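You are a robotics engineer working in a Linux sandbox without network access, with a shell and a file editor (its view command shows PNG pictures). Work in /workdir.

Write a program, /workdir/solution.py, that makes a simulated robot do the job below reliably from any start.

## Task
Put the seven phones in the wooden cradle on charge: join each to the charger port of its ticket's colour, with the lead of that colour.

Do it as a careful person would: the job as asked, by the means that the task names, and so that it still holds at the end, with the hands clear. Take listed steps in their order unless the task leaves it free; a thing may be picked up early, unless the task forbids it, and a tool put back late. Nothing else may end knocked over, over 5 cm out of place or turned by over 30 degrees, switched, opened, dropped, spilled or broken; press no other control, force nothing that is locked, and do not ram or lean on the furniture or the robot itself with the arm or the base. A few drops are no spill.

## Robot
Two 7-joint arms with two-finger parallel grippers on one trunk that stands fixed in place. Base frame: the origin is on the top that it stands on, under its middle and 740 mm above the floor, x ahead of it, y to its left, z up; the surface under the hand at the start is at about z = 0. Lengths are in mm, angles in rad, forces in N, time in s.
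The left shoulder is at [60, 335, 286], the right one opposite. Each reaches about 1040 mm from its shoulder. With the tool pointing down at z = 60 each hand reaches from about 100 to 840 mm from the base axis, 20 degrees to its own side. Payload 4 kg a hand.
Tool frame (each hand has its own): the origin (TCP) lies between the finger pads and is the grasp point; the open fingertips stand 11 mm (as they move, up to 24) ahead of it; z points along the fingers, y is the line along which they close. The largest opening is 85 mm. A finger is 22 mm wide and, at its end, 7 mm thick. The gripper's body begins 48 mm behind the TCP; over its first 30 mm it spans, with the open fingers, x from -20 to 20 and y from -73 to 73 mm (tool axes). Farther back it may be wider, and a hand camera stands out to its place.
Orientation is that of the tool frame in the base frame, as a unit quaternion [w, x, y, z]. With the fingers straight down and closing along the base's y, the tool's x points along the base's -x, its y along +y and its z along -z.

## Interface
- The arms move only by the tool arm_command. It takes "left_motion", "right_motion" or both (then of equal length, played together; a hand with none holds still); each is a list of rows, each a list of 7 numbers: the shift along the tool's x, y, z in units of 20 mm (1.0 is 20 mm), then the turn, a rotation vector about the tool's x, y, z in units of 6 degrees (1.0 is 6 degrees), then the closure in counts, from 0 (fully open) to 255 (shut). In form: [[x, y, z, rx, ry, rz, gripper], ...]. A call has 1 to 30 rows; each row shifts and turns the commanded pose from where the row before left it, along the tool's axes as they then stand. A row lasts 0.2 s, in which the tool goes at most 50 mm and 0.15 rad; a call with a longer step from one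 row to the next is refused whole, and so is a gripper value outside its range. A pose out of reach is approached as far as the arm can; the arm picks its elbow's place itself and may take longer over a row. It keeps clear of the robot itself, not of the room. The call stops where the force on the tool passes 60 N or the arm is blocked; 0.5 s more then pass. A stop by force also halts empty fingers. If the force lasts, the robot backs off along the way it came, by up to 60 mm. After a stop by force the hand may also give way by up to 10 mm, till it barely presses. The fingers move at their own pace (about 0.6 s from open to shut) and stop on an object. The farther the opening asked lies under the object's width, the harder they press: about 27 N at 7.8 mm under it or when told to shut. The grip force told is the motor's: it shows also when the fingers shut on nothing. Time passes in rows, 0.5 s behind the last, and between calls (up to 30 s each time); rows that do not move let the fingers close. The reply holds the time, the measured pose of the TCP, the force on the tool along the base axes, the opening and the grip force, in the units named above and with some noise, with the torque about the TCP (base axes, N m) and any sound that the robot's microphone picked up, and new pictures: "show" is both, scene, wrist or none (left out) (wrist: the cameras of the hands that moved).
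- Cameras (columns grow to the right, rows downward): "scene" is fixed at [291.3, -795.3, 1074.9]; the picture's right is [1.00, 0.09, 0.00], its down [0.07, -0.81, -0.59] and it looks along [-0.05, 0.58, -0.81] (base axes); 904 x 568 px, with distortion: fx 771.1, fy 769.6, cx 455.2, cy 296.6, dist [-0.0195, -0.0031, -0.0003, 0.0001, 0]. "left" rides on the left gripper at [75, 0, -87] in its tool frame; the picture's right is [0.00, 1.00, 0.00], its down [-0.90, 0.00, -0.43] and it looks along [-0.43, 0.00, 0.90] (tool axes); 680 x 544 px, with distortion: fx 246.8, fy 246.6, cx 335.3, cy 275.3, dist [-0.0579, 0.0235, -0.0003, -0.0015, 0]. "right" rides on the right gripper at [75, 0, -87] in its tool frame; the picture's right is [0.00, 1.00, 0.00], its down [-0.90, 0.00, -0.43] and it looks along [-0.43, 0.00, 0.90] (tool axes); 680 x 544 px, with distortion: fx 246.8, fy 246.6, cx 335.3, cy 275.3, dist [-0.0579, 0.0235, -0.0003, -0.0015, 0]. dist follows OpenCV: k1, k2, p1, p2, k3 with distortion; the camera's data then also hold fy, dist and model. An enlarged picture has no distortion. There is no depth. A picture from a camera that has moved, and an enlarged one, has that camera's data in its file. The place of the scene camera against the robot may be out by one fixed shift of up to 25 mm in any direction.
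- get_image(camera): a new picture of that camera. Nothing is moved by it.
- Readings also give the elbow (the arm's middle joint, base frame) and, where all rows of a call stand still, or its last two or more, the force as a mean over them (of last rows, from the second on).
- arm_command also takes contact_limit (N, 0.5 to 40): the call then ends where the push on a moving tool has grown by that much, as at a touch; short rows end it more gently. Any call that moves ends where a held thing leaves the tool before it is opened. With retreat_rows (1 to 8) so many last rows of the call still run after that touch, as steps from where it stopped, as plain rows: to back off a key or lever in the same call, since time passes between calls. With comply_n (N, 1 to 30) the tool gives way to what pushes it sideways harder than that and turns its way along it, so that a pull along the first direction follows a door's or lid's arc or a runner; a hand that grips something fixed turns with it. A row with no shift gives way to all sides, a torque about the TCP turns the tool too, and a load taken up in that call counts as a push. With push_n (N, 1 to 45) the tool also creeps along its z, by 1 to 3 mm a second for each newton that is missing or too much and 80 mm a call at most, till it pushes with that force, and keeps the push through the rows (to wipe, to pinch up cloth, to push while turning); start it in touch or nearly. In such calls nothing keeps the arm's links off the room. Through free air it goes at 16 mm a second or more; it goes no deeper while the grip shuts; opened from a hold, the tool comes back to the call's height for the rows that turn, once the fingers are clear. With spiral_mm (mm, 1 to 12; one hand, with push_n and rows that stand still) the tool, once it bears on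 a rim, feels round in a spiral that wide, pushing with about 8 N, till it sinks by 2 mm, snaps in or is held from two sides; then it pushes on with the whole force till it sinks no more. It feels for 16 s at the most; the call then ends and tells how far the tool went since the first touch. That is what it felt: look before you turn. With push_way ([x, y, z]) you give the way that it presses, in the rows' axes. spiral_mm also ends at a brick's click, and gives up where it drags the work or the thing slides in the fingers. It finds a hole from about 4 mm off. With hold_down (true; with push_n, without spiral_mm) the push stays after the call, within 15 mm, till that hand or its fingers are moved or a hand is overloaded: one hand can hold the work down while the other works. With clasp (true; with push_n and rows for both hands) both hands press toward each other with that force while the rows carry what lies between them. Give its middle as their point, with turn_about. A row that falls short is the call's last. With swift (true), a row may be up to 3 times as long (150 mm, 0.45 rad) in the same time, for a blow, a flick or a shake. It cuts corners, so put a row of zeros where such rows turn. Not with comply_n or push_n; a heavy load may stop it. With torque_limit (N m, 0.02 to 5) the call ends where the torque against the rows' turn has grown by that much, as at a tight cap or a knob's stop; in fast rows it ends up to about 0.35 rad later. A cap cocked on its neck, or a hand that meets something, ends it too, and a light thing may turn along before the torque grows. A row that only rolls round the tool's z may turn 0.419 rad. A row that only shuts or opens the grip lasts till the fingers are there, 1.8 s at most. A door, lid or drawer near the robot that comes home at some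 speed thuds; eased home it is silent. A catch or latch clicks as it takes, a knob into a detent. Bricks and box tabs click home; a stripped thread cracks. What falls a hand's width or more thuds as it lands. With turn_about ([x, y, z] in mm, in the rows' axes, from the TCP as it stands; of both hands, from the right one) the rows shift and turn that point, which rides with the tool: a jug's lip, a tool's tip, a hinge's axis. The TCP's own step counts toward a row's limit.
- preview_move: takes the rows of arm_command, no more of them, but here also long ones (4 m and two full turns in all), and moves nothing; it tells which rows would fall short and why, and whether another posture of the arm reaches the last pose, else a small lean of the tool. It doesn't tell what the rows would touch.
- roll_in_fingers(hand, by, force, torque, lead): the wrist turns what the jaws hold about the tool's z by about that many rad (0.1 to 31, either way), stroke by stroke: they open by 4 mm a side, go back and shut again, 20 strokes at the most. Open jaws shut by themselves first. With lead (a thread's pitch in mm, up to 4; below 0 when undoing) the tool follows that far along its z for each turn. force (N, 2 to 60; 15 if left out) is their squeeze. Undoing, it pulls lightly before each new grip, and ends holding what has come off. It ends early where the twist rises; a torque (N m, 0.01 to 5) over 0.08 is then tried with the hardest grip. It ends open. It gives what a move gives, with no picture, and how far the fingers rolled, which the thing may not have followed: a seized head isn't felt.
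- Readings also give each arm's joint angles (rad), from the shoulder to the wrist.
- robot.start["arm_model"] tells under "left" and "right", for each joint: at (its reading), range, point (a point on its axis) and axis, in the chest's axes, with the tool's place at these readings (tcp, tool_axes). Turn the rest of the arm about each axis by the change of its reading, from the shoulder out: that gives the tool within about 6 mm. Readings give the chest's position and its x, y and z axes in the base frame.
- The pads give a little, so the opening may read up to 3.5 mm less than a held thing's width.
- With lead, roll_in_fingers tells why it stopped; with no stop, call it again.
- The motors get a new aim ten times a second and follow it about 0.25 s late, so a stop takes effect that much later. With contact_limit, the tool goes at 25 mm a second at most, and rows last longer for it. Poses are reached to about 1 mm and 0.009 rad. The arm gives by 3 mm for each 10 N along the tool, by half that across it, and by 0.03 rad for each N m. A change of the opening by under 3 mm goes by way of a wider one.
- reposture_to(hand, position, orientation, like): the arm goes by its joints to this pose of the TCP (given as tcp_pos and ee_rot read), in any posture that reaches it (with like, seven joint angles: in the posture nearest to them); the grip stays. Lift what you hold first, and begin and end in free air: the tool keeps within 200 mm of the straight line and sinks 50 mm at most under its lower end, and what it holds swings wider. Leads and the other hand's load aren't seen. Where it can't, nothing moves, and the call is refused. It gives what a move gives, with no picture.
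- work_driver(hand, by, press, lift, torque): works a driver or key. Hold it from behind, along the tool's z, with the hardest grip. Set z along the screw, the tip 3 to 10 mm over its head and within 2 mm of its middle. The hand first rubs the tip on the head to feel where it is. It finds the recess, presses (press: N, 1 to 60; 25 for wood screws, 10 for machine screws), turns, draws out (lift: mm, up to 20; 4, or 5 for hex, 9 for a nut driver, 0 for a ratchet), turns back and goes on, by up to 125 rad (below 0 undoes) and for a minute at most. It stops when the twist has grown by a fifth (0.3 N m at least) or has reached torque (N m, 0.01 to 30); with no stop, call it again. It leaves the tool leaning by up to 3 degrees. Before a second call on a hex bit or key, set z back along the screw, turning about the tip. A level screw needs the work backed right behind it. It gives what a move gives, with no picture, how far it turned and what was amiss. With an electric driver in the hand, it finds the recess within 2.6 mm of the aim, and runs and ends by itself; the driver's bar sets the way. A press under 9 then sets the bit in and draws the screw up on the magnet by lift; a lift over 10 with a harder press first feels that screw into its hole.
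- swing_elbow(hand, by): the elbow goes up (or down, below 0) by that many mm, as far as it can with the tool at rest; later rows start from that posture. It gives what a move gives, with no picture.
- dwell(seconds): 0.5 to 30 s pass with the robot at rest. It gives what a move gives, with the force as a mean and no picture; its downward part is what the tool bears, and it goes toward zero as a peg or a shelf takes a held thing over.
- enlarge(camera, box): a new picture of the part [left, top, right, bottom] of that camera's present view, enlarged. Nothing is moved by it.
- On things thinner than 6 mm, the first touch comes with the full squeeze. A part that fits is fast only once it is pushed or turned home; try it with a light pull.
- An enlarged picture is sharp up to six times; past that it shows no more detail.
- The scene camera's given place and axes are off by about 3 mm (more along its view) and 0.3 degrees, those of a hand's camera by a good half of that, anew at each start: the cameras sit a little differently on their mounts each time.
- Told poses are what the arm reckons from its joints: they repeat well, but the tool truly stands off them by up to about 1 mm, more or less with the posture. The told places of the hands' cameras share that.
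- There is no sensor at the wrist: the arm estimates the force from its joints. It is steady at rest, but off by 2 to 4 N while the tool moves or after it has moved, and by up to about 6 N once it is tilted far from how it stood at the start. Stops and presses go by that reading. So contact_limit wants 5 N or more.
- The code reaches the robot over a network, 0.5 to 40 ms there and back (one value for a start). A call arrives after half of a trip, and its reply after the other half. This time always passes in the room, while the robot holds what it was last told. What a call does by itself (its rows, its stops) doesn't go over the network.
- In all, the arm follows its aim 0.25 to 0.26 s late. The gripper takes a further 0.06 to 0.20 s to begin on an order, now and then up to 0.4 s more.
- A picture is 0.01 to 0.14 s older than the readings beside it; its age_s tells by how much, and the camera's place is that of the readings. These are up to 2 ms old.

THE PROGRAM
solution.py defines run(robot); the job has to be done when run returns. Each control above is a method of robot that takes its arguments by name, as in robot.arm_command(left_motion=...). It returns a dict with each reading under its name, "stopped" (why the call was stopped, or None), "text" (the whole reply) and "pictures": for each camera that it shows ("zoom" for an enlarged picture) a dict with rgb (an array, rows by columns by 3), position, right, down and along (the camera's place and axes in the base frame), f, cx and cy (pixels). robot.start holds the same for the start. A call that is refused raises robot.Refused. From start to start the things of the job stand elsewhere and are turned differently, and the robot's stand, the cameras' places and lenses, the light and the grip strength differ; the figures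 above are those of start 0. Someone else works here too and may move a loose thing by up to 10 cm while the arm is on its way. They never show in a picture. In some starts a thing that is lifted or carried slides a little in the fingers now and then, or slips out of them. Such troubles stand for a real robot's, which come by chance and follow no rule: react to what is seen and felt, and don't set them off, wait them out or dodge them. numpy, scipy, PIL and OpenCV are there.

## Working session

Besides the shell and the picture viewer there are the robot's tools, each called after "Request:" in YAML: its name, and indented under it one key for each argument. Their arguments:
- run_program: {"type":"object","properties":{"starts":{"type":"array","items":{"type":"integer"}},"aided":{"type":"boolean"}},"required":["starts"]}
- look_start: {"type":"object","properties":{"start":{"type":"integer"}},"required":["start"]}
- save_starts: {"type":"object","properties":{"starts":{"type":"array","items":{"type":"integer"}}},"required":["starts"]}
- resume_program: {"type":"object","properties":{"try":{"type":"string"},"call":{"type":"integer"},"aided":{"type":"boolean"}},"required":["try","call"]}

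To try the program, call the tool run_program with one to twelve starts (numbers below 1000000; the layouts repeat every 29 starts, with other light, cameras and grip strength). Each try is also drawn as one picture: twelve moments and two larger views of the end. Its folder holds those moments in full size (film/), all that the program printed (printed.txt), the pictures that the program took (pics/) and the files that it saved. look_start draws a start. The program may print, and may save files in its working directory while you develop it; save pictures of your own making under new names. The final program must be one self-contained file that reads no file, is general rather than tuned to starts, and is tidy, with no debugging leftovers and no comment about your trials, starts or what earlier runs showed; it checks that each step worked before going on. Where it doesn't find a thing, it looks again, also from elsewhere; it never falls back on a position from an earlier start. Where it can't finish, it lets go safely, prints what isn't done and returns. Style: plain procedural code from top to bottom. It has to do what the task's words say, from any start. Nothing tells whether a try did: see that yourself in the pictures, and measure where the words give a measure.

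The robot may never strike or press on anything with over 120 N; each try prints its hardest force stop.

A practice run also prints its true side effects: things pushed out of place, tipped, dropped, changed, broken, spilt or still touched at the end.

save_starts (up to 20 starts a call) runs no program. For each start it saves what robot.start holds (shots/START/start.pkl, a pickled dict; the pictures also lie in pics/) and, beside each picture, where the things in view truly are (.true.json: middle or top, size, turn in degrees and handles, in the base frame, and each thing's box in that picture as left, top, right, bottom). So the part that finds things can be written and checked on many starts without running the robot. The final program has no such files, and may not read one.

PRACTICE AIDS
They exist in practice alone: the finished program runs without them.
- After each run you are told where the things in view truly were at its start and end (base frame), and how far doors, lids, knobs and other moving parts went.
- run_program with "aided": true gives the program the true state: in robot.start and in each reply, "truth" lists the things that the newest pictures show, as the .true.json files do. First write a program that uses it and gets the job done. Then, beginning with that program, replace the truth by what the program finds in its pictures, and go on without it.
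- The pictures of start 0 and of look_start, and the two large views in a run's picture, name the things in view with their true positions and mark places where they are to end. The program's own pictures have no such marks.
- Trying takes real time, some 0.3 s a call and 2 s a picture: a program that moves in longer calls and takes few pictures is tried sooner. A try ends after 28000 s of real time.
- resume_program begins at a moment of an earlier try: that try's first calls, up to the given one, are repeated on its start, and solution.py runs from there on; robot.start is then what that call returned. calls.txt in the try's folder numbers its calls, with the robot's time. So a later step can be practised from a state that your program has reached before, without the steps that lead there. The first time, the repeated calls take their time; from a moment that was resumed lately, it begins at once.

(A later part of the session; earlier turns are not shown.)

```bash
cd /workdir && cat src/70_insert.py && cat src/90_run.py
```

```text
# ---------------------------------------------------------------- plugging in

def look_at_held(hand):
    """Takes a picture of the held plug and what lies ahead of it, and measures anew how the plug sits."""
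    held = hand.held
    pic = look_at(hand, hand.position + hand.axes @ (held.centre - 9 * X), 66)
    centre, axes = hand.position + hand.axes @ held.centre, hand.axes @ held.axes
    image = colour_strength(pic, held.colour)
    level = np.median(sample(image, project(pic, centre + plug_pattern(held.kind)[0][:35] @ axes[:, :2].T)))
    image = np.clip(image / max(float(level), 0.1), 0.5, 0.85)

    def outline(*pose):
        points, normals = body_outline(BODY[held.kind] - 0.45 * Y)(*pose)
        behind_tip = points[:, 0] < BODY[held.kind][0] / 2 - ROUNDING - 0.2
        return points[behind_tip], normals[behind_tip]

    offset, _ = best_shift(pic, image, outline, centre, axes,
                           steps_along(axes[:, 0], 8, 0.4), steps_along(axes[:, 1], 1.2, 0.4))
    centre, _, share = fit_shape([(pic, image)], outline, centre + offset, axes,
                                 [4, 1, 1e-4, 1e-4, 1e-4, 1e-4], [1.2, 0.8, 0.5])
    if share > 0.2:
        held.centre = (centre - hand.position) @ hand.axes
    return pic


def measure_port(pic, port, kind):
    outline = frame_outline(ROWS[kind].frame)
    offset, _ = best_shift(pic, pic["grey"], outline, port.centre, port.axes,
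                           steps_along(port.axes[:, 0], 5, 0.25), steps_along(port.axes[:, 1], 4, 0.25), line=True)
    return fit_shape([(pic, pic["grey"])], outline, port.centre + offset, port.axes,
                     [3, 3, 0.02, 1e-4, 1e-4, 1e-4], [0.8, 0.6, 0.5], line=True)


def pose_before_port(held, mouth, port_axes, gap):
    """Tool pose that holds the plug's tip gap mm in front of a port's mouth."""
    axes = port_axes @ held.axes.T
    centre = mouth - (gap + TIP[held.kind] + BODY[held.kind][0] / 2) * port_axes[:, 0]
    return centre - axes @ held.centre, axes


def way_past_cables(job, hand, port):
    """The sideways offset at which the hand passes up and down before a port, beside a cable that hangs over it."""
    for colour in COLOURS:
        phone, other = ((job.ports[colour, kind].centre - port.centre) @ port.axes for kind in ("narrow", "wide"))
        if (colour, "narrow") in job.seated and phone[2] > 20 and abs(phone[1]) < 35:
            sides = phone[1] + np.arange(-32, 33.0)
            points = grid(port.centre + phone[2] * Z, *port.axes.T[:2], np.arange(-30, -16), sides)
            seen = (labels_at(look_at(hand, points[0, 32], 150), points) == number_of(colour)).nonzero()[1]
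            cable = np.median(sides[seen]) if len(seen) > 8 else phone[1]
            side = -np.sign(cable if abs(cable) > 10 else other[1] + 1)
            return side * max(side * (cable + phone[1]) / 2 + 29, 0) * port.axes[:, 1]
    return np.zeros(3)


def back_off(hand, port, aside):
    """Lets go of a seated plug and leaves it upward, by the way that passes the cables."""
    release(hand)
    above = hand.position + 11 * Z
    move(hand, (above, hand.axes), (above + 1.2 * aside - 10 * port.axes[:, 0], hand.axes), step=12)
    lift_hand(hand)


def push_home(hand, port):
    """Pushes the held plug on from just before its port, feeling round if it meets the rim; tells if it snapped in.

    If it did not, it is drawn back.
    """
    ahead, start, axes = port.axes[:, 0], hand.position, hand.axes
    push = dict(push_n=15, push_way=(ahead @ axes).tolist())
    heard = shift(hand, (TIP[hand.held.kind] + 12.5) * ahead, step=2.5, contact_limit=16)["text"]
    check_hold(hand)
    if "snap" not in heard:
        heard = play(hand, still_rows(hand, 2), spiral_mm=4, **push)["text"]
    if "snap" in heard:
        play(hand, still_rows(hand, 5), **push)
    else:
        move(hand, (hand.position - 14 * ahead, hand.axes), (start - 2 * ahead, axes), step=10, rest=1)
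    check_hold(hand)
    return "snap" in heard


def plug_in(job, hand):
    """Takes the held plug to its port and pushes it home; tells whether that worked."""
    held = hand.held
    port = job.ports[held.colour, held.kind]
    ahead = port.axes[:, 0]
    position, axes = pose_before_port(held, port.centre, port.axes, 8)
    lift_hand(hand)
    move(hand, (at_height(position, CLEAR_HEIGHT), axes), step=24, rest=1)
    aside = way_past_cables(job, hand, port)
    beside = position - 8 * ahead + aside
    move(hand, (at_height(beside, CLEAR_HEIGHT), axes), (beside, axes), (position, axes), step=24, rest=2)
    for lift in (0.3, 2.5, -2):
        check_hold(hand)
        mouth, _, share = measure_port(look_at_held(hand), port, held.kind)
        if held.centre[0] > 0:
            break
        aim = (mouth if share > 0.3 else port.centre) + lift * Z
        move(hand, pose_before_port(held, aim, port.axes, 6), step=10, rest=1)
        try:
            snapped = push_home(hand, port)
        except Setback:
            # The plug may have stayed in its port, so it is looked for there first.
            job.seated.add((held.colour, held.kind))
            hand.doubts_seats = True
            raise
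        if snapped:
            job.seated.add((held.colour, held.kind))
            back_off(hand, port, aside)
            return True
    move(hand, (beside, axes), (at_height(beside, CLEAR_HEIGHT), axes), step=24)
    return False


def unplug(job, colour, kind):
    """Pulls a plug out of its port and returns the hand that holds it."""
    port = job.ports[colour, kind]
    hand = hand_for(job, port.centre)
    _, width, height = BODY[kind]
    held = SimpleNamespace(colour=colour, kind=kind, ready=True, width=width,
                           centre=np.array([-5, 0, FINGERTIP - height / 2 - 0.8]), axes=FINGERS_DOWN)
    position, axes = pose_before_port(held, port.centre, port.axes, -TIP[kind])
    use_hand(job, hand)
    set_opening(hand, width + 8)
    travel(hand, at_height(position, CLEAR_HEIGHT), axes, rest=1)
    aside, above = 1.2 * way_past_cables(job, hand, port), position + 12 * Z
    move(hand, (at_height(above + aside, CLEAR_HEIGHT), axes), (above + aside, axes), (above, axes), step=12)
    job.seated.discard((colour, kind))
    take_grip(job, hand, SimpleNamespace(position=position, axes=axes, opening=width + 8, held=held))
    shift(hand, -25 * port.axes[:, 0], step=5)
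    shift(hand, aside, step=12)
    hand.doubts_seats = False
    return hand


def seat_gap(pic, port, colour, kind):
    """How far a plug stands out of its port in a picture, how much askew it is, and how well it shows there."""
    outline, image = body_outline(BODY[kind]), colour_strength(pic, colour)
    home = port.centre - BODY[kind][0] / 2 * port.axes[:, 0]
    offset, _ = best_shift(pic, image, outline, home - 4 * port.axes[:, 0], port.axes,
                           steps_along(port.axes[:, 0], 6, 0.4), steps_along(port.axes[:, 1], 2.4, 0.4))
    centre, axes, share = fit_shape([(pic, image)], outline, home - 4 * port.axes[:, 0] + offset, port.axes,
                                    [3, 2, 0.01, 0.01, 0.01, 0.1], [1.2, 0.8, 0.6, 0.6])
    return (home - centre) @ port.axes[:, 0], abs(axes[:, 0] @ port.axes[:, 1]), share


def looks_seated(job, colour, kind):
    """Whether a plug shows straight and all the way in its port, seen from one place or another."""
    port = job.ports[colour, kind]
    hand = hand_for(job, port.centre)
    use_hand(job, hand)
    set_opening(hand, 85)
    for side in (0, 35, -35):
        travel(hand, *leaning(hand, at_height(port.centre + (25, side, 0), CLEAR_HEIGHT + 10), tool_axes()), rest=1)
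        gap, skew, share = seat_gap(look_at(hand, port.centre - 12 * X, 70), port, colour, kind)
        if share > 0.3 and gap < 2 and skew < 0.035:
            return True
    return False


# ---------------------------------------------------------------- the job

def side_of(job, colour, kind):
    return from_charger(job, job.ports[colour, kind].centre)[1]


def loose_ends(job, colour):
    return [kind for kind in BODY if (colour, kind) not in job.seated]


def landing_side(job, colour):
    """How far left of the charger's middle a lead's free plug is to lie: to the right of all that is plugged in."""
    port = side_of(job, colour, "wide")
    return max(min([port - 75] + [side_of(job, *key) - 100 for key in job.seated if key[0] != colour]), port - 125)


def lead_in_the_way(job, bench, colour):
    """A loose lead that has to be put aside before this one is plugged in, or None."""
    loose = [other for other in COLOURS if len(loose_ends(job, other)) == 2 and job.leads[other].put_aside < 3]
    ahead, left, _ = np.moveaxis(from_charger(job, bench.points), -1, 0)
    ends = [side_of(job, colour, kind) for kind in BODY]
    needed = (ahead > -200) & (left > min(landing_side(job, colour), *ends) - 35) & (left < max(ends) + 35)
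    blockers = [other for other in loose if other != colour and (bench.leads[other] & needed).sum() > 40]
    blockers.sort(key=lambda other: -left[bench.leads[other]].mean())
    return next((top for other in blockers + [colour] if (top := topmost(bench, other, loose)) != colour), None)


def guesses_on(bench, colour, kind="wide"):
    guesses = distinct(plugs_in_mask(bench.leads[colour], bench.points, colour), 0.5)
    return sorted(guesses, key=lambda guess: -guess.score - 0.15 * (guess.kind == kind))


def take_lead(job, colour, guesses, hand=None, goal=None):
    """Looks closely at the places where plugs of a lead are thought to lie, and takes the best grip there."""
    taker, best, looked = None, None, []
    while guesses and len(looked) < 4:
        spot = guesses[0].centre
        looker = hand or hand_for(job, spot, goal)
        use_hand(job, looker)
        pics = close_views(job, looker, spot, angles_of(guesses[0].axes)[0])
        plugs = plugs_in_views(job, pics, colour, spot)
        grip = plan_grip(job, looker, plugs, clutter_in_views(pics, spot), spot)
        if grip and (best is None or grip.score > best.score):
            taker, best = looker, grip
        if best and best.room > 0 and best.held.width == BODY[loose_ends(job, colour)[0]][1]:
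            break
        looked.append(spot)
        guesses = [guess for guess in plugs + guesses if all(off_view(guess.centre, place) for place in looked)]
    if best is None:
        raise Setback(f"no plug of the {colour} lead was found that can be gripped")
    if taker is not looker:
        use_hand(job, taker)
    set_opening(taker, best.opening)
    travel(taker, best.position + 48 * Z, best.axes)
    take_grip(job, taker, best)
    shift(taker, 12 * Z, step=6)
    job.leads[colour].twisted &= best.held.width != CABLE
    return taker


def lay_aside(job, hand, ahead):
    """Lays the held lead crosswise on the free bench to the left of the cradle."""
    way = 1 if hand.held.axes[0, 0] < 0 else -1
    end = 1 if hand.held.kind == "wide" else -1
    spread = SPREAD + 24 * (hand.held.width == CABLE)
    spot = on_bench(job, min(ahead - way * end * spread / 2, ROOM[0] - 80), 405 + way * (75 - abs(hand.held.centre[0])))
    lower_lead(job, hand, spot, way * np.pi / 2 + 0.1 * end)
    put_down(hand)


def lay_out(job, hand, ahead):
    """Lays the held lead where its wide plug can be gripped well: aside, or beside its port.

    It goes beside its port where aside does not suit, and now and then anyway, so that a bad lie is not repeated.
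    """
    if hand.side > 0 and ahead is not None and hand.held.axes[0, 0] < 0 and job.leads[hand.held.colour].steps % 5:
        lay_aside(job, hand, ahead)
    else:
        side = landing_side(job, hand.held.colour) + 25 - SPREAD * (hand.held.kind == "narrow")
        lower_lead(job, hand, on_bench(job, -50 - abs(hand.held.centre[0]), side), 0)
        put_down(hand)


def plug_lies_near(hand, spot):
    """Whether the held lead ends near a spot, to the right of the strand that hangs from the hand."""
    points = grid(spot, X, Y, np.arange(-70, 62.0), np.arange(-70, 95.0))
    mask = grown(labels_at(look_at(hand, spot, 190), points) == number_of(hand.held.colour), 1.5)
    strands = (mask[:, 1:] > mask[:, :-1]).sum(1)
    beside = (strands > 1) & mask[:, :120].any(1)
    return beside.sum() > 20 and not beside[-3:].all()


def start_lead(job, bench, colour):
    """Takes a lead up; if it is held well by its wide plug, lays the rest down beside the port and plugs that in."""
    lead, landing = job.leads[colour], landing_side(job, colour)
    lane = on_bench(job, -60, landing + SPREAD)
    hand = take_lead(job, colour, guesses_on(bench, colour), goal=lane)
    if hand.held.ready and hand.held.kind == "wide":
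        lower_lead(job, hand, lane, 0, aside=55 * (lead.lowered > 1))
        lead.twisted = lead.lowered < 4 and not plug_lies_near(hand, on_bench(job, -70, landing - 12, 3))
        lead.lowered += 1
        if not lead.twisted and plug_in(job, hand):
            return
    lay_out(job, hand, free_strip(job, bench, colour))


def finish_lead(job, colour, kind, search):
    """Plugs in the end of a lead that is still loose, or lays it where it can be gripped better."""
    landing = SimpleNamespace(centre=on_bench(job, -55, landing_side(job, colour), 3), axes=attitude(-0.4))
    guesses = guesses_on(map_bench(job), colour, kind) if search else [landing]
    hand = take_lead(job, colour, guesses, goal=job.ports[colour, kind].centre)
    if not (hand.held.ready and plug_in(job, hand)):
        spot = landing.centre - abs(hand.held.centre[0]) * landing.axes[:, 0]
        travel(hand, *leaning(hand, at_height(spot, CLEAR_HEIGHT), landing.axes @ hand.held.axes.T))
        put_down(hand)


def work_on(job, colour):
    """Takes the next step with a lead."""
    lead, loose = job.leads[colour], loose_ends(job, colour)
    lead.steps += 1
    if len(loose) == 2:
        lead.tries, bench = 0, map_bench(job)
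        blocker = lead_in_the_way(job, bench, colour)
        ahead = free_strip(job, bench, blocker) if blocker else None
        if ahead is None:
            start_lead(job, bench, colour)
        else:
            job.leads[blocker].put_aside += 1
            lay_aside(job, take_lead(job, blocker, guesses_on(bench, blocker), hand=job.hands[0]), ahead)
    elif lead.tries < 4:
        lead.tries += 1
        finish_lead(job, colour, loose[0], search=lead.tries > 1)
    else:
        ahead = free_strip(job, map_bench(job), colour)
        lay_out(job, unplug(job, colour, next(kind for kind in BODY if kind not in loose)), ahead)


def check_seat(job, colour, kind):
    """Tells whether a plug that was pushed home still is; if it seems not to be, plugs it in anew."""
    if looks_seated(job, colour, kind):
        return True
    job.leads[colour].tries = 1
    if not plug_in(job, unplug(job, colour, kind)):
        raise Setback(f"the {kind} plug of the {colour} lead does not go home")
    return False


def check_seats(job):
    for hand in job.hands:
        hand.doubts_seats = False
    return all([attempt(job, check_seat, *key) for key in sorted(job.seated, key=lambda key: -side_of(job, *key))])


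def let_go(job):
    """After a setback: sets down what a hand still holds, and lifts the hands off."""
    for hand in job.hands:
        try:
            if holds(hand):
                put_down(hand)
            elif hand.grip == 255:
                release(hand)
            if hand.position[2] < CLEAR_HEIGHT - 5:
                lift_hand(hand)
        except job.setbacks as setback:
            print("Setback:", setback)


def attempt(job, step, *details):
    """Runs a step and returns its result; after a setback it lets go and returns None."""
    try:
        return step(job, *details)
    except job.setbacks as setback:
        print("Setback:", setback)
        let_go(job)
    return None


def survey(job):
    for hand in job.hands:
        take_home_posture(hand)
    for hand in job.hands:
        calibrate_camera(hand)
    job.ports = find_ports(job.hands)
    wide = [port for (_, kind), port in job.ports.items() if kind == "wide"]
    job.charger = SimpleNamespace(centre=np.mean([port.centre for port in wide], 0), axes=wide[0].axes)
    job.hands[0].elbow_limit = on_bench(job, 0, ROOM[1] - 75)[1]


def run(robot):
    job = SimpleNamespace(hands=[new_hand(robot, name) for name in ("left", "right")], charger=None, seated=set(),
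                          missed=[], setbacks=(Setback, robot.Refused, ValueError),
                          leads={colour: SimpleNamespace(steps=0, tries=0, lowered=0, put_aside=0, twisted=False)
                                 for colour in COLOURS})
    for _ in range(3):
        if job.charger is None:
            attempt(job, survey)
    order = sorted(COLOURS, key=lambda colour: -side_of(job, colour, "wide")) if job.charger else []
    for _ in range(4):
        while waiting := [colour for colour in order if loose_ends(job, colour) and job.leads[colour].steps < STEPS]:
            attempt(job, work_on, waiting[0])
            if any(hand.doubts_seats for hand in job.hands):
                check_seats(job)
        if check_seats(job):
            break
    attempt(job, rest_hands)
    for colour in COLOURS:
        for kind in loose_ends(job, colour):
            print(f"Not done: the {kind} plug of the {colour} lead is not in its port.")
```

```bash
cd /workdir && cat w/ed.py && cat w/b4.py && cat w/dev.py && cat w/build.sh && cat w/last.py
```

```text
def sub(f,*pairs):
    f='/workdir/'+f; s=open(f).read()
    for a,b in zip(pairs[::2],pairs[1::2]):
        assert a in s,(f,a)
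        s=s.replace(a,b)
    open(f,'w').write(s)
def between(f,a,b,new):
    f='/workdir/'+f; s=open(f).read(); i=s.index(a); j=s.index(b,i+1) if b else len(s)
    open(f,'w').write(s[:i]+new+s[j:])
def body(job):
    global push_home
    job.seated.add(('purple', 'wide'))
    real, plan = push_home, {('purple', 'narrow'): 10.0, ('orange', 'wide'): 11.0, ('green', 'narrow'): 0.0}
    def push_home(hand, port):
        key = hand.held.colour, hand.held.kind
        if key not in plan: return real(hand, port)
        LOG('INJECT', key)
        shift(hand, plan.pop(key) * port.axes[:, 0], step=2.5, contact_limit=16)
        release(hand)
        raise Setback('injected loss')
    order = ['purple', 'orange', 'green']
    while waiting := [colour for colour in order if loose_ends(job, colour) and job.leads[colour].steps < STEPS]:
        attempt(job, work_on, waiting[0])
        if any(hand.doubts_seats for hand in job.hands):
            for hand in job.hands: hand.doubts_seats = False
            for key in [k for k in job.seated if k[0] == waiting[0]]: attempt(job, check_seat, *key)
    LOG('checked', check_seats(job))


# ================= DEV ONLY =================
from builtins import print as _print
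import pickle as _pickle, copy as _copy, time as _time
_D = SimpleNamespace(n=0, clock=0.0, log=open('log.txt', 'w'), rec=open('rec.pkl', 'wb'), depth=0, wall=470, setbacks=0, limit=10, steps=16, truth=None)
np.set_printoptions(precision=2, suppress=True, linewidth=200)
def _lite(v, d=0):
        if 'rgb' in v: return {k: x for k, x in v.items() if not (isinstance(x, np.ndarray) and x.size > 20)}
        if 'pictures' in v: return {k: x for k, x in v.items() if k in ('stopped', 'clock')}
        return {k: _lite(x, d+1) for k, x in v.items()}
    if isinstance(v, SimpleNamespace):
        return SimpleNamespace(**{k: _lite(x, d+1) for k, x in vars(v).items() if k not in ('robot', 'lens', 'bare', 'setbacks') and not (k == 'leads' and hasattr(v, 'bare')) and not (isinstance(x, np.ndarray) and x.size > 30000) and not callable(x)})
    if isinstance(v, (list, tuple)): return type(v)(_lite(x, d+1) for x in v)
    if callable(v): return None
    return v
def _short(v):
        if 'rgb' in v: return 'pic%s' % v.get('n')
        if 'pictures' in v: return 'reply(%s)' % v['stopped']
        return '{%d}' % len(v)
    if isinstance(v, SimpleNamespace):
        if hasattr(v, 'side'): return v.name
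        if hasattr(v, 'hands'): return 'job'
        if hasattr(v, 'bare'): return ''
        out = []
        for k, x in vars(v).items():
            if k == 'axes' and x is not None:
                a = x if x[2, 2] > -0.5 else FINGERS_DOWN @ x
                out.append('ypr' + str(np.degrees(angles_of(a)).round(1)))
            elif k in ('colour', 'kind', 'centre'): out.append(_short(x))
            else: out.append(k + '=' + _short(x))
        return '<' + ' '.join(out) + '>'
    if isinstance(v, (list, tuple)):
        return '[%d]' % len(v) if len(v) > 4 else '(' + ', '.join(_short(x) for x in v) + ')'
    if isinstance(v, np.ndarray): return str(v) if v.size <= 4 else 'A%s' % (v.shape,)
    if isinstance(v, (float, np.floating)): return '%.2f' % v
    return str(v)
def LOG(*a):
    print('#%d t%.0f' % (_D.n, _D.clock), '  ' * _D.depth, *[x if isinstance(x, str) else _short(x) for x in a], file=_D.log, flush=True)
def _watch(name):
    f = globals().get(name)
    if f is None: return
    def g(*a, **k):
        before, n0 = _copy.deepcopy(_lite(a)), _D.n
        args = ' '.join(_short(x) for x in a if not (isinstance(x, SimpleNamespace) and hasattr(x, 'hands')))
        if name in _OUTER: LOG('>' + name, args)
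        if name == 'work_on' and a[0].leads[a[1]].steps >= _D.steps: raise SystemError('too many steps')
        _D.depth += 1
        try: r = f(*a, **k)
        finally: _D.depth -= 1
        if name == 'look_at_held': LOG(name, a[0].held, r)
        elif name == 'map_bench': LOG(name)
        elif name == 'take_grip': LOG('picked w', a[1].width)
        elif name == 'seat_gap': LOG(name, a[2], a[3], r)
        else: LOG(name, '' if name in _OUTER or name in _NOARGS else args, '=', r)
        if name == 'find_ports': _D.wall = r['red', 'wide'].centre[1] + 500
        _pickle.dump((name, n0, _D.n, before, _lite(r)), _D.rec); _D.rec.flush()
        return r
    globals()[name] = g
_OUTER = ('work_on', 'lay_aside', 'start_lead', 'finish_lead', 'lay_out', 'unplug', 'plug_in')
_NOARGS = ('fit_fingers', 'fit_row', 'measure_port', 'plugs_in_views', 'plan_grip', 'find_ports', 'map_bench', 'lead_in_the_way', 'free_strip', 'guesses_on', 'take_grip', 'way_past_cables', 'plug_lies_near')
for _n in _NOARGS + _OUTER + ('look_at_held', 'seat_gap'): _watch(_n)
def print(*a, **k):
    if 'file' in k: return _print(*a, **k)
    LOG('PRINT', *[str(x) for x in a])
    if a and str(a[0]).startswith('Setback'):
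        _D.setbacks += 1
        if _D.setbacks > _D.limit: raise SystemError('too many setbacks')
    else: _print(*a)
_prepared = prepared
def prepared(hand, pic):
    pic.update(n=_D.n, balance=hand.balance, hand=hand.name, tcp=hand.position, tool=hand.axes, width=hand.width)
    _pickle.dump(('pic', _D.n, _D.n, None, _lite(dict(pic, position=pic['position'] - hand.axes @ hand.camera_error))), _D.rec)
    return _prepared(hand, pic)
class _Robot:
    def __init__(self, robot): self.r, self.start, self.Refused = robot, robot.start, robot.Refused
    def __getattr__(self, name):
        def call(**k):
            _D.n += 1
            r = getattr(self.r, name)(**k)
            _D.clock = r.get('clock', _D.clock)
            h = 'left' if 'left_motion' in k else 'right'
            extra = [l for l in r['text'].split('\n') if l.strip() and not l.startswith(('left', 'right', 'chest', 'clock', 'stops so far', 'hardest press'))]
            if name == 'arm_command' and (r['stopped'] or extra or 'contact_limit' in k or 'push_n' in k or np.linalg.norm(r[h + '_force']) > 8):
                LOG('move', h, np.array(r[h + '_tcp_pos']), 'F', np.array(r[h + '_force']), 'w', r[h + '_grip_width'], ' | '.join(extra).replace('the force on the tool changed by as much as was asked','limit').split('; the commanded')[0][:200])
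            if name == 'swing_elbow' or name == 'arm_command' and h == 'left' and r['left_elbow'][1] > _D.wall - 20: LOG('ELBOW', name, 'rel %.0f' % (r['left_elbow'][1] - _D.wall + 500), np.array(r['left_elbow']), np.array(r['left_tcp_pos']), 'j7', r['left_joint angles'][6], extra if name == 'swing_elbow' else '')
            if name == 'arm_command' and r[h + '_elbow'][2] < 330: LOG('LOWELBOW', h, np.array(r[h + '_elbow']), np.array(r[h + '_tcp_pos']))
            return r
        return call
def DEV_SNAP(job):
    job.hands[0].robot.get_image(camera='scene'); LOG('scene')
_run = run
def run(robot):
    t = _time.time()
    try: _run(_Robot(robot)); robot.enlarge(camera='scene', box=[400, 60, 760, 400])
    except SystemError as e: _print(e)
    finally: LOG('END real', _time.time() - t, 'cpu', _time.process_time())
#!/bin/sh
# usage: build.sh [final | extra.py ...]
cd /workdir
if [ "$1" = final ]; then cat src/*.py > solution.py; else cat src/*.py w/dev.py "$@" > solution.py; fi
python3 -m py_compile solution.py && rm -rf __pycache__ && wc -l solution.py
from lib import *
# usage: last.py RUN N [cols] : the last N pictures of a run (without the closing scene zoom)
fs=sorted(glob.glob(f'/workdir/runs/{sys.argv[1]}*/pics/*_zoom.png'),key=lambda f:int(os.path.basename(f).split('_')[0]))[:-1][-int(sys.argv[2]):]
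cols=int(sys.argv[3]) if len(sys.argv)>3 else 3
mont([cv2.imread(f) for f in fs],'/workdir/w/m.png',cols,w=1500//cols,gamma=0.85)
```

```bash
cd /workdir && cat src/00_head.py src/30_robot.py src/60_grasp.py
```

```text
"""Joins seven phones to the charger ports of their tickets' colours, each with the lead of that colour.

The hand cameras find the two rows of ports. The leads are then taken from left to right: leads that are in the way
are laid aside, the wide plug goes into the charger and the narrow one into the phone. At the end each plug is looked
at once more, and plugged in anew if it is not home.
"""
import itertools
from types import SimpleNamespace

import cv2
import numpy as np
from scipy.ndimage import gaussian_filter1d, label, maximum_filter, maximum_filter1d
from scipy.optimize import linear_sum_assignment
from scipy.spatial.transform import Rotation

COLOURS = ("red", "orange", "yellow", "green", "blue", "purple", "white")
# Middle hue, hue spread (degrees) and least saturation of each colour.
HUES = {"red": (-3, 16, 0.38), "orange": (27, 14, 0.42), "yellow": (57, 16, 0.4),
        "green": (124, 20, 0.46), "blue": (225, 17, 0.42), "purple": (277, 30, 0.3)}
# The bench top's ratio of blue to red in a picture without a colour cast.
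BENCH_BLUENESS = 1.26
BENCH = len(COLOURS) + 1

# Lengths are in mm. A plug has a coloured body (length, width, height) with a metal tip ahead of it.
BODY = {"wide": np.array([23.0, 16.0, 8.0]), "narrow": np.array([23.0, 12.5, 6.0])}
TIP = {"wide": 9.0, "narrow": 6.5}
ROUNDING = 1.6
CABLE = 3.6
# A lead springs into a U; laid down gently, its narrow plug comes to lie this far to the right of the wide one.
SPREAD = 56.0
# The rows of ports: pitch, height, light frame (width, height), and the colour marks on top
# (height, distance behind the port, least and greatest area).
ROWS = {"wide": SimpleNamespace(pitch=50.0, height=26.0, frame=(13.8, 6.2), top=40.5, behind=12.5, area=(380, 850)),
        "narrow": SimpleNamespace(pitch=76.0, height=72.5, frame=(10.4, 4.6), top=79.0, behind=25.0, area=(900, 3000))}

FINGERS_DOWN = np.diag([-1.0, 1.0, -1.0])
SHOULDER = np.array([60.0, 335.0, 286.0])
REACH, WRIST = (250.0, 722.0), 305.0
FINGERTIP = 23.9
# The hand's bulk at some heights over the fingertips: ahead, behind, beside the opening, height.
GRIPPER = ((11, 11, 7, 0), (11, 11, 14, 10), (19, 19, 22, 38), (22, 22, 45, 66), (45, 100, 45, 110), (55, 55, 45, 300))
CAMERA = np.array([75.0, 0.0, -87.5])
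CLEAR_HEIGHT, HANG_HEIGHT = 138.0, 410.0
X, Y, Z = np.eye(3)
# So many steps are spent on one lead at the most.
STEPS = 24

# In the charger's frame (ahead of its face, left of its middle): the room between the walls, and the
# charger and the cradle as boxes (near side, half width, top).
ROOM = np.array([300.0, 555.0])
FURNITURE = ((0.0, 200.0, 41.0), (60.0, 285.0, 95.0))


class Setback(Exception):
    """A step did not work out."""


# ---------------------------------------------------------------- moving and looking

def tool_axes(yaw=0.0, pitch=0.0, roll=0.0):
    return attitude(yaw, pitch, roll) @ FINGERS_DOWN


def new_hand(robot, name):
    side = 1 if name == "left" else -1
    hand = SimpleNamespace(robot=robot, name=name, side=side, shoulder=SHOULDER * (1, side, 1), grip=0, held=None,
                           lens=robot.start["pictures"][name], camera_error=np.zeros(3), balance=np.ones(3),
                           elbow_limit=np.inf, doubts_seats=False)
    take_readings(hand, robot.start)
    return hand


def take_readings(hand, reply):
    w, x, y, z = reply[hand.name + "_ee_rot"]
    hand.axes = Rotation.from_quat([x, y, z, w]).as_matrix()
    hand.position = np.array(reply[hand.name + "_tcp_pos"], float)
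    hand.force = np.array(reply[hand.name + "_force"], float)
    hand.joints = reply[hand.name + "_joint angles"]
    hand.elbow = reply[hand.name + "_elbow"]
    hand.width = reply[hand.name + "_grip_width"]
    hand.doubts_seats |= "pop" in reply["text"]


def play(hand, rows, **options):
    """Plays rows in as many calls as they need; only a move that feels for a touch may be stopped."""
    for first in range(0, len(rows), 30):
        reply = hand.robot.arm_command(**{hand.name + "_motion": rows[first:first + 30]}, **options)
        take_readings(hand, reply)
        if reply["stopped"] and not options:
            raise Setback(reply["stopped"])
        if reply["stopped"]:
            break
        if hand.elbow[1] > hand.elbow_limit and hand.position[2] > 60:
            take_readings(hand, hand.robot.swing_elbow(hand=hand.name, by=120))
    return reply


def still_rows(hand, count):
    return [[0, 0, 0, 0, 0, 0, hand.grip]] * count


def wrist_angles(hand, axes, about=1.9):
    """Yaw, pitch and roll of the tool; the wrist turns far outward and little inward, so the yaw is counted so."""
    yaw, pitch, roll = angles_of(axes @ FINGERS_DOWN)
    return np.array([hand.side * (about + wrapped(hand.side * yaw - about)), pitch, roll])


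def move(hand, *stations, step=45.0, rest=0, gentle=False, **options):
    """Takes the tool through stations (position, axes) along straight lines; a gentle move sets nothing swinging."""
    rows, position, axes = [], hand.position, hand.axes
    angles = wrist_angles(hand, axes, 2.6 - hand.joints[6])
    for goal, goal_axes in stations:
        goal_angles = wrist_angles(hand, goal_axes)
        count = int(max(np.linalg.norm(goal - position) / step, np.linalg.norm(goal_angles - angles) / 0.125)) + 1
        shares = np.convolve(np.ones(count), [1, 2, 3, 4, 4, 3, 2, 1] if gentle else [20]) / (20 * count)
        for share, done in zip(shares, np.cumsum(shares)):
            next_axes = tool_axes(*(angles + done * (goal_angles - angles)))
            turn = Rotation.from_matrix(axes.T @ next_axes).as_rotvec()
            stride = share * (goal - position) @ axes
            rows.append([*(stride / 20).tolist(), *(np.degrees(turn) / 6).tolist(), hand.grip])
            axes = next_axes
        position, angles = goal, goal_angles
    return play(hand, rows + still_rows(hand, rest), **options)


def in_reach(hand, position, axes=FINGERS_DOWN):
    return REACH[0] < np.linalg.norm(position - WRIST * axes[:, 2] - hand.shoulder) < REACH[1]


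def leaning(hand, position, axes):
    """A station at the position, with the tool tilted as far as the arm needs to get there."""
    out = position - hand.shoulder
    hinge = np.cross(out, Z) * np.sign(np.linalg.norm(out[:2]) - np.mean(REACH))
    for tilt in np.arange(0, 0.8, 0.05):
        tilted = Rotation.from_rotvec(tilt * hinge / np.linalg.norm(hinge)).as_matrix() @ axes
        if in_reach(hand, position, tilted):
            break
    return position, tilted


def glide(hand, position, axes, step=40.0):
    move(hand, leaning(hand, position, axes), step=step, gentle=True)


def shift(hand, by, **options):
    return move(hand, (hand.position + by, hand.axes), **options)


def set_opening(hand, width):
    """Chooses the opening for the rows to come."""
    hand.grip = int(round(np.clip(255 * (1 - width / 85), 0, 255)))


def work_fingers(hand, width):
    set_opening(hand, width)
    play(hand, still_rows(hand, 3))


def at_height(position, height):
    return np.array([position[0], position[1], height], float)


def travel(hand, position, axes, **options):
    """Goes to a pose by way of a height that clears everything on the bench."""
    stations = [(np.asarray(position, float), axes)]
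    if position[2] < CLEAR_HEIGHT:
        stations.insert(0, (at_height(position, CLEAR_HEIGHT), axes))
    if hand.position[2] < CLEAR_HEIGHT - 5:
        stations.insert(0, (at_height(hand.position, CLEAR_HEIGHT), hand.axes))
    return move(hand, *stations, **options)


def take_home_posture(hand):
    """Brings the arm to a posture with the elbow up, from which the wrist turns freely over the bench."""
    if hand.position[2] < CLEAR_HEIGHT + 60:
        move(hand, (at_height(hand.position, CLEAR_HEIGHT + 100), hand.axes))
    take_readings(hand, hand.robot.reposture_to(hand=hand.name, position=[400, hand.side * 200, 260],
                                                orientation=[0, 0, 1, 0], like=[0, 0.3, -0.4, 1.7, 0.1, 1.2, 2.7]))


def prepared(hand, pic):
    pic["position"] = pic["position"] - hand.axes @ hand.camera_error
    add_colours(pic, hand.balance)
    return pic


def look(hand):
    return prepared(hand, hand.robot.get_image(camera=hand.name)["pictures"][hand.name])


def look_at(hand, point, span):
    """An enlarged picture of the hand's camera, about span mm wide at the given point."""
    x, y, z = hand.axes.T
    view = dict(hand.lens, position=hand.position + hand.axes @ (CAMERA - hand.camera_error),
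                right=y, down=-0.903 * x - 0.43 * z, along=0.903 * z - 0.43 * x)
    whole = np.array(hand.lens["rgb"].shape[1::-1])
    size = whole * min(span * pixels_per_mm(view, point) / whole[0], 1)
    corner = np.clip(project(view, point) - size / 2, 0, whole - size)
    box = [int(v) for v in (*corner, *(corner + size))]
    return prepared(hand, hand.robot.enlarge(camera=hand.name, box=box)["pictures"]["zoom"])


# ---------------------------------------------------------------- picking leads up and laying them down

def finger_room(job, position, axes, opening, points, radii):
    """The gap that the gripper, coming down to a pose, leaves to the given balls.

    It is far below 0 if the gripper meets the furniture or a plug that is already in its port.
    """
    def gaps(places):
        along, beside, height = ((np.reshape(places, (-1, 3)) - position) @ axes).T
        outside = np.stack([np.abs(along) - 11, np.abs(beside) - opening / 2 - 7, -FINGERTIP - height])
        return np.linalg.norm(np.maximum(outside, 0), axis=0) + np.minimum(outside.max(0), 0)

    shell = [(along, side * (opening / 2 + beside), height - FINGERTIP) for front, back, beside, height in GRIPPER
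             for along in (front, -back) for side in (-1, 0, 1)]
    plugged = [job.ports[key].centre - behind * X for key in job.seated for behind in (8, 20, 32)]
    if in_furniture(job, position + np.array(shell) @ axes.T, 1.0).any() or (gaps(plugged) < 8).any():
        return -50.0
    return (gaps(points) - radii).min(initial=2.5)


def grip_at(job, hand, plug, tip, heading, opening, width, obstacles):
    """A grip across a heading with the fingertips at tip; the tool is pitched if the arm needs that."""
    yaw = tool_yaw(job, hand, tip, heading)
    for pitch in sorted(np.linspace(0.5, -0.5, 11).round(1), key=abs):
        axes = tool_axes(yaw, pitch)
        position = tip - FINGERTIP * axes[:, 2] + 11 * abs(pitch) * Z
        if in_reach(hand, position, axes):
            break
    forward, slope = np.cos(heading - yaw) > 0, angles_of(plug.axes)[1]
    held = SimpleNamespace(colour=plug.colour, kind=plug.kind, width=width,
                           ready=forward and abs(pitch - slope) < 0.25,
                           centre=(plug.centre - position) @ axes * (1, 0, 1),
                           axes=axes.T @ attitude(yaw if forward else yaw + np.pi, slope))
    room = finger_room(job, position, axes @ FINGERS_DOWN, opening, *obstacles)
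    room -= 50 * (not in_reach(hand, position, axes))
    score = room - 8 * max(abs(pitch) - 0.3, 0)
    return SimpleNamespace(position=position, axes=axes, opening=opening, held=held, room=room, score=score)


def grips_on_body(job, hand, plug, clutter):
    """Ways to grip a plug. After a grip that is ready, the plug can go straight into its port."""
    length, width, height = BODY[plug.kind]
    heading, pitch, roll = angles_of(plug.axes)
    on_edge = abs(roll) > 0.8
    flat = plug.centre[2] < height / 2 + 2.5 and abs(pitch) < 0.15 and not on_edge
    if flat:
        plug.centre, plug.axes, roll = at_height(plug.centre, height / 2), attitude(heading), 0
    turn = wrapped(heading - tool_yaw(job, hand, plug.centre, heading), np.pi)
    across = (width * abs(np.cos(roll)) + height * abs(np.sin(roll))) * np.cos(turn) + length * abs(np.sin(turn))
    local = np.abs((clutter.points - plug.centre) @ plug.axes)
    others = (clutter.numbers != number_of(plug.colour)) | (local[:, 1] > width / 2 + 1) | (local[:, 0] > 40)
    grips = []
    for back, rise, gap, aside in itertools.product((5, 2, 10, -6), (0, 3.6), (3.5, 1.8), (0, -1.5, 1.5)):
        if abs(aside) > gap - 1.5 or rise > height - 4:
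            continue
        floor = rise + 0.8 + (0 if flat else max(plug.centre[2] - height / 2 - 1.5, 0))
        tip = at_height(plug.centre + attitude(heading) @ (-back, aside, 0), floor)
        grip = grip_at(job, hand, plug, tip, heading, across + 2 * gap, height if on_edge else width,
                       (clutter.points[others], clutter.radii[others]))
        grip.held.ready &= back > 0 and not on_edge
        grip.score += 2 * grip.held.ready - 4 * on_edge + 0.2 * gap - 0.3 * rise - 0.1 * (abs(back - 5) + abs(aside))
        grips.append(grip)
    return grips


def grips_on_cable(job, hand, plug, clutter):
    """Ways to pinch a straight stretch of the cable not far behind a plug."""
    own = clutter.numbers == number_of(plug.colour)
    ahead, left, up = ((clutter.points - plug.centre) @ plug.axes).T
    grips = []
    for middle in clutter.points[own & (ahead < -32) & (np.hypot(left, up) < -0.2 * ahead)][::4]:
        distances = np.linalg.norm(clutter.points - middle, axis=1)
        stretch = clutter.points[own & (distances < 10)]
        centre = stretch.mean(0)
        _, spread, directions = np.linalg.svd((stretch - centre)[:, :2] / len(stretch) ** 0.5, full_matrices=False)
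        if len(stretch) < 10 or spread[0] < 4.5 or spread[1] > 1.1:
            continue
        toward = directions[0] * np.sign(directions[0] @ plug.axes[:2, 0])
        others = ~own | (np.abs((clutter.points - centre)[:, :2] @ directions[1]) > 3)
        for gap in (3.5, 2.0):
            grip = grip_at(job, hand, plug, at_height(centre, max(centre[2] - 4.5, 0.3)), np.arctan2(*toward[::-1]),
                           CABLE + 2 * gap, CABLE, (clutter.points[others], clutter.radii[others]))
            grip.held.ready = False
            grip.score += 0.2 * gap - 1 - 0.01 * np.linalg.norm(centre - plug.centre)
            grips.append(grip)
    return grips


def off_view(place, spot):
    """By how much a place is too far from a spot for close views of the spot to show all that lies round it."""
    return max(np.linalg.norm((place - spot)[:2]) - 45, 0)


def plan_grip(job, hand, plugs, clutter, spot):
    """The best grip at one of the plugs, by choice the wide one, and unlike the grips that have failed before."""
    grips = []
    for plug in plugs:
        if plug.score > 0.3 and (plug.colour, plug.kind) not in job.seated:
            grips += grips_on_body(job, hand, plug, clutter)
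        grips += grips_on_cable(job, hand, plug, clutter)
    for grip in grips:
        grip.room -= 0.4 * off_view(grip.position, spot)
        grip.score -= 0.4 * off_view(grip.position, spot)
        grip.score += 2 * (grip.held.kind == "wide" and (grip.held.colour, "wide") not in job.seated)
        grip.score += 6 * (job.leads[grip.held.colour].twisted and grip.held.width == CABLE)
        grip.score -= sum(2 * np.exp(-np.linalg.norm(grip.position - place) / 10) for place in job.missed)
    return max((grip for grip in grips if grip.room > -20), key=lambda grip: grip.score, default=None)


def take_grip(job, hand, grip):
    """Comes down to a grip and checks by the opening that the fingers hold what they were meant to.

    If they don't, they spread, which moves aside what was in their way.
    """
    if move(hand, (grip.position, grip.axes), step=5, contact_limit=8)["stopped"]:
        shift(hand, 1.5 * Z)
    short = hand.position[2] - grip.position[2]
    if short < 6:
        work_fingers(hand, 0)
    if short >= 6 or abs(hand.width - grip.held.width) > 1.5:
        job.missed.append(grip.position)
        work_fingers(hand, grip.opening + 16)
        raise Setback(f"the grip on the {grip.held.colour} lead missed")
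    hand.held = grip.held
    hand.held.centre += (grip.position - hand.position) @ grip.axes * (1, 0, 1)
    hand.held.ready &= short < 2.5


def holds(hand):
    return hand.held is not None and abs(hand.width - hand.held.width) < 2


def check_hold(hand):
    if not holds(hand):
        raise Setback(f"the {hand.held.colour} lead has slipped out")


def lower_lead(job, hand, spot, heading, aside=0):
    """Lifts the held lead till it hangs free, and lowers it over a spot till its other plug lies on the bench.

    That plug leaves and meets the bench slowly, so that it does not swing, and it is not carried over the cradle.
    It meets the bench farther right by aside. A pinched cable rolls in the fingers, so such a lead is laid over
    sideways in any case, which leaves its narrow plug on the right.
    """
    aside += (hand.held.width == CABLE) * (70 if hand.held.kind == "wide" else -85)
    yaw = hand.side * max(hand.side * wrist_angles(hand, hand.axes)[0], 0)
    touching = 255 - max(np.linalg.norm(hand.held.centre[:2]) - 5, 0)
    for height, step in ((touching - 30, 40), (touching + 40, 10), (HANG_HEIGHT, 40)):
        glide(hand, at_height(hand.position, height), tool_axes(yaw), step)
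    axes = tool_axes(heading + np.pi * (hand.held.axes[0, 0] > 0))
    over = at_height(spot + attitude(heading) @ (30, -aside, 0), HANG_HEIGHT)
    if in_furniture(job, np.linspace(hand.position, over, 30) * (1, 1, 0), 20)[3:-3].any():
        glide(hand, on_bench(job, -50, 350, HANG_HEIGHT), tool_axes(np.pi / 2))
    for height, step in ((HANG_HEIGHT, 40), (touching + 25, 40), (touching - 20, 4)):
        glide(hand, at_height(over, height), axes, step)
    glide(hand, at_height(spot, CLEAR_HEIGHT), axes, 20)
    check_hold(hand)


def release(hand):
    work_fingers(hand, max(hand.width + 6, 16))
    hand.held = None


def lift_hand(hand):
    move(hand, (at_height(hand.position, max(hand.position[2], CLEAR_HEIGHT)), hand.axes), step=24)


def put_down(hand):
    """Sets what the hand holds down right below it, and lifts the hand off."""
    upright = tool_axes(wrist_angles(hand, hand.axes)[0])
    position, axes = leaning(hand, at_height(hand.position, FINGERTIP + 2), upright)
    move(hand, (at_height(position, min(hand.position[2], 72)), axes), step=24)
    move(hand, (position, axes), step=5, contact_limit=8)
    release(hand)
    lift_hand(hand)
```

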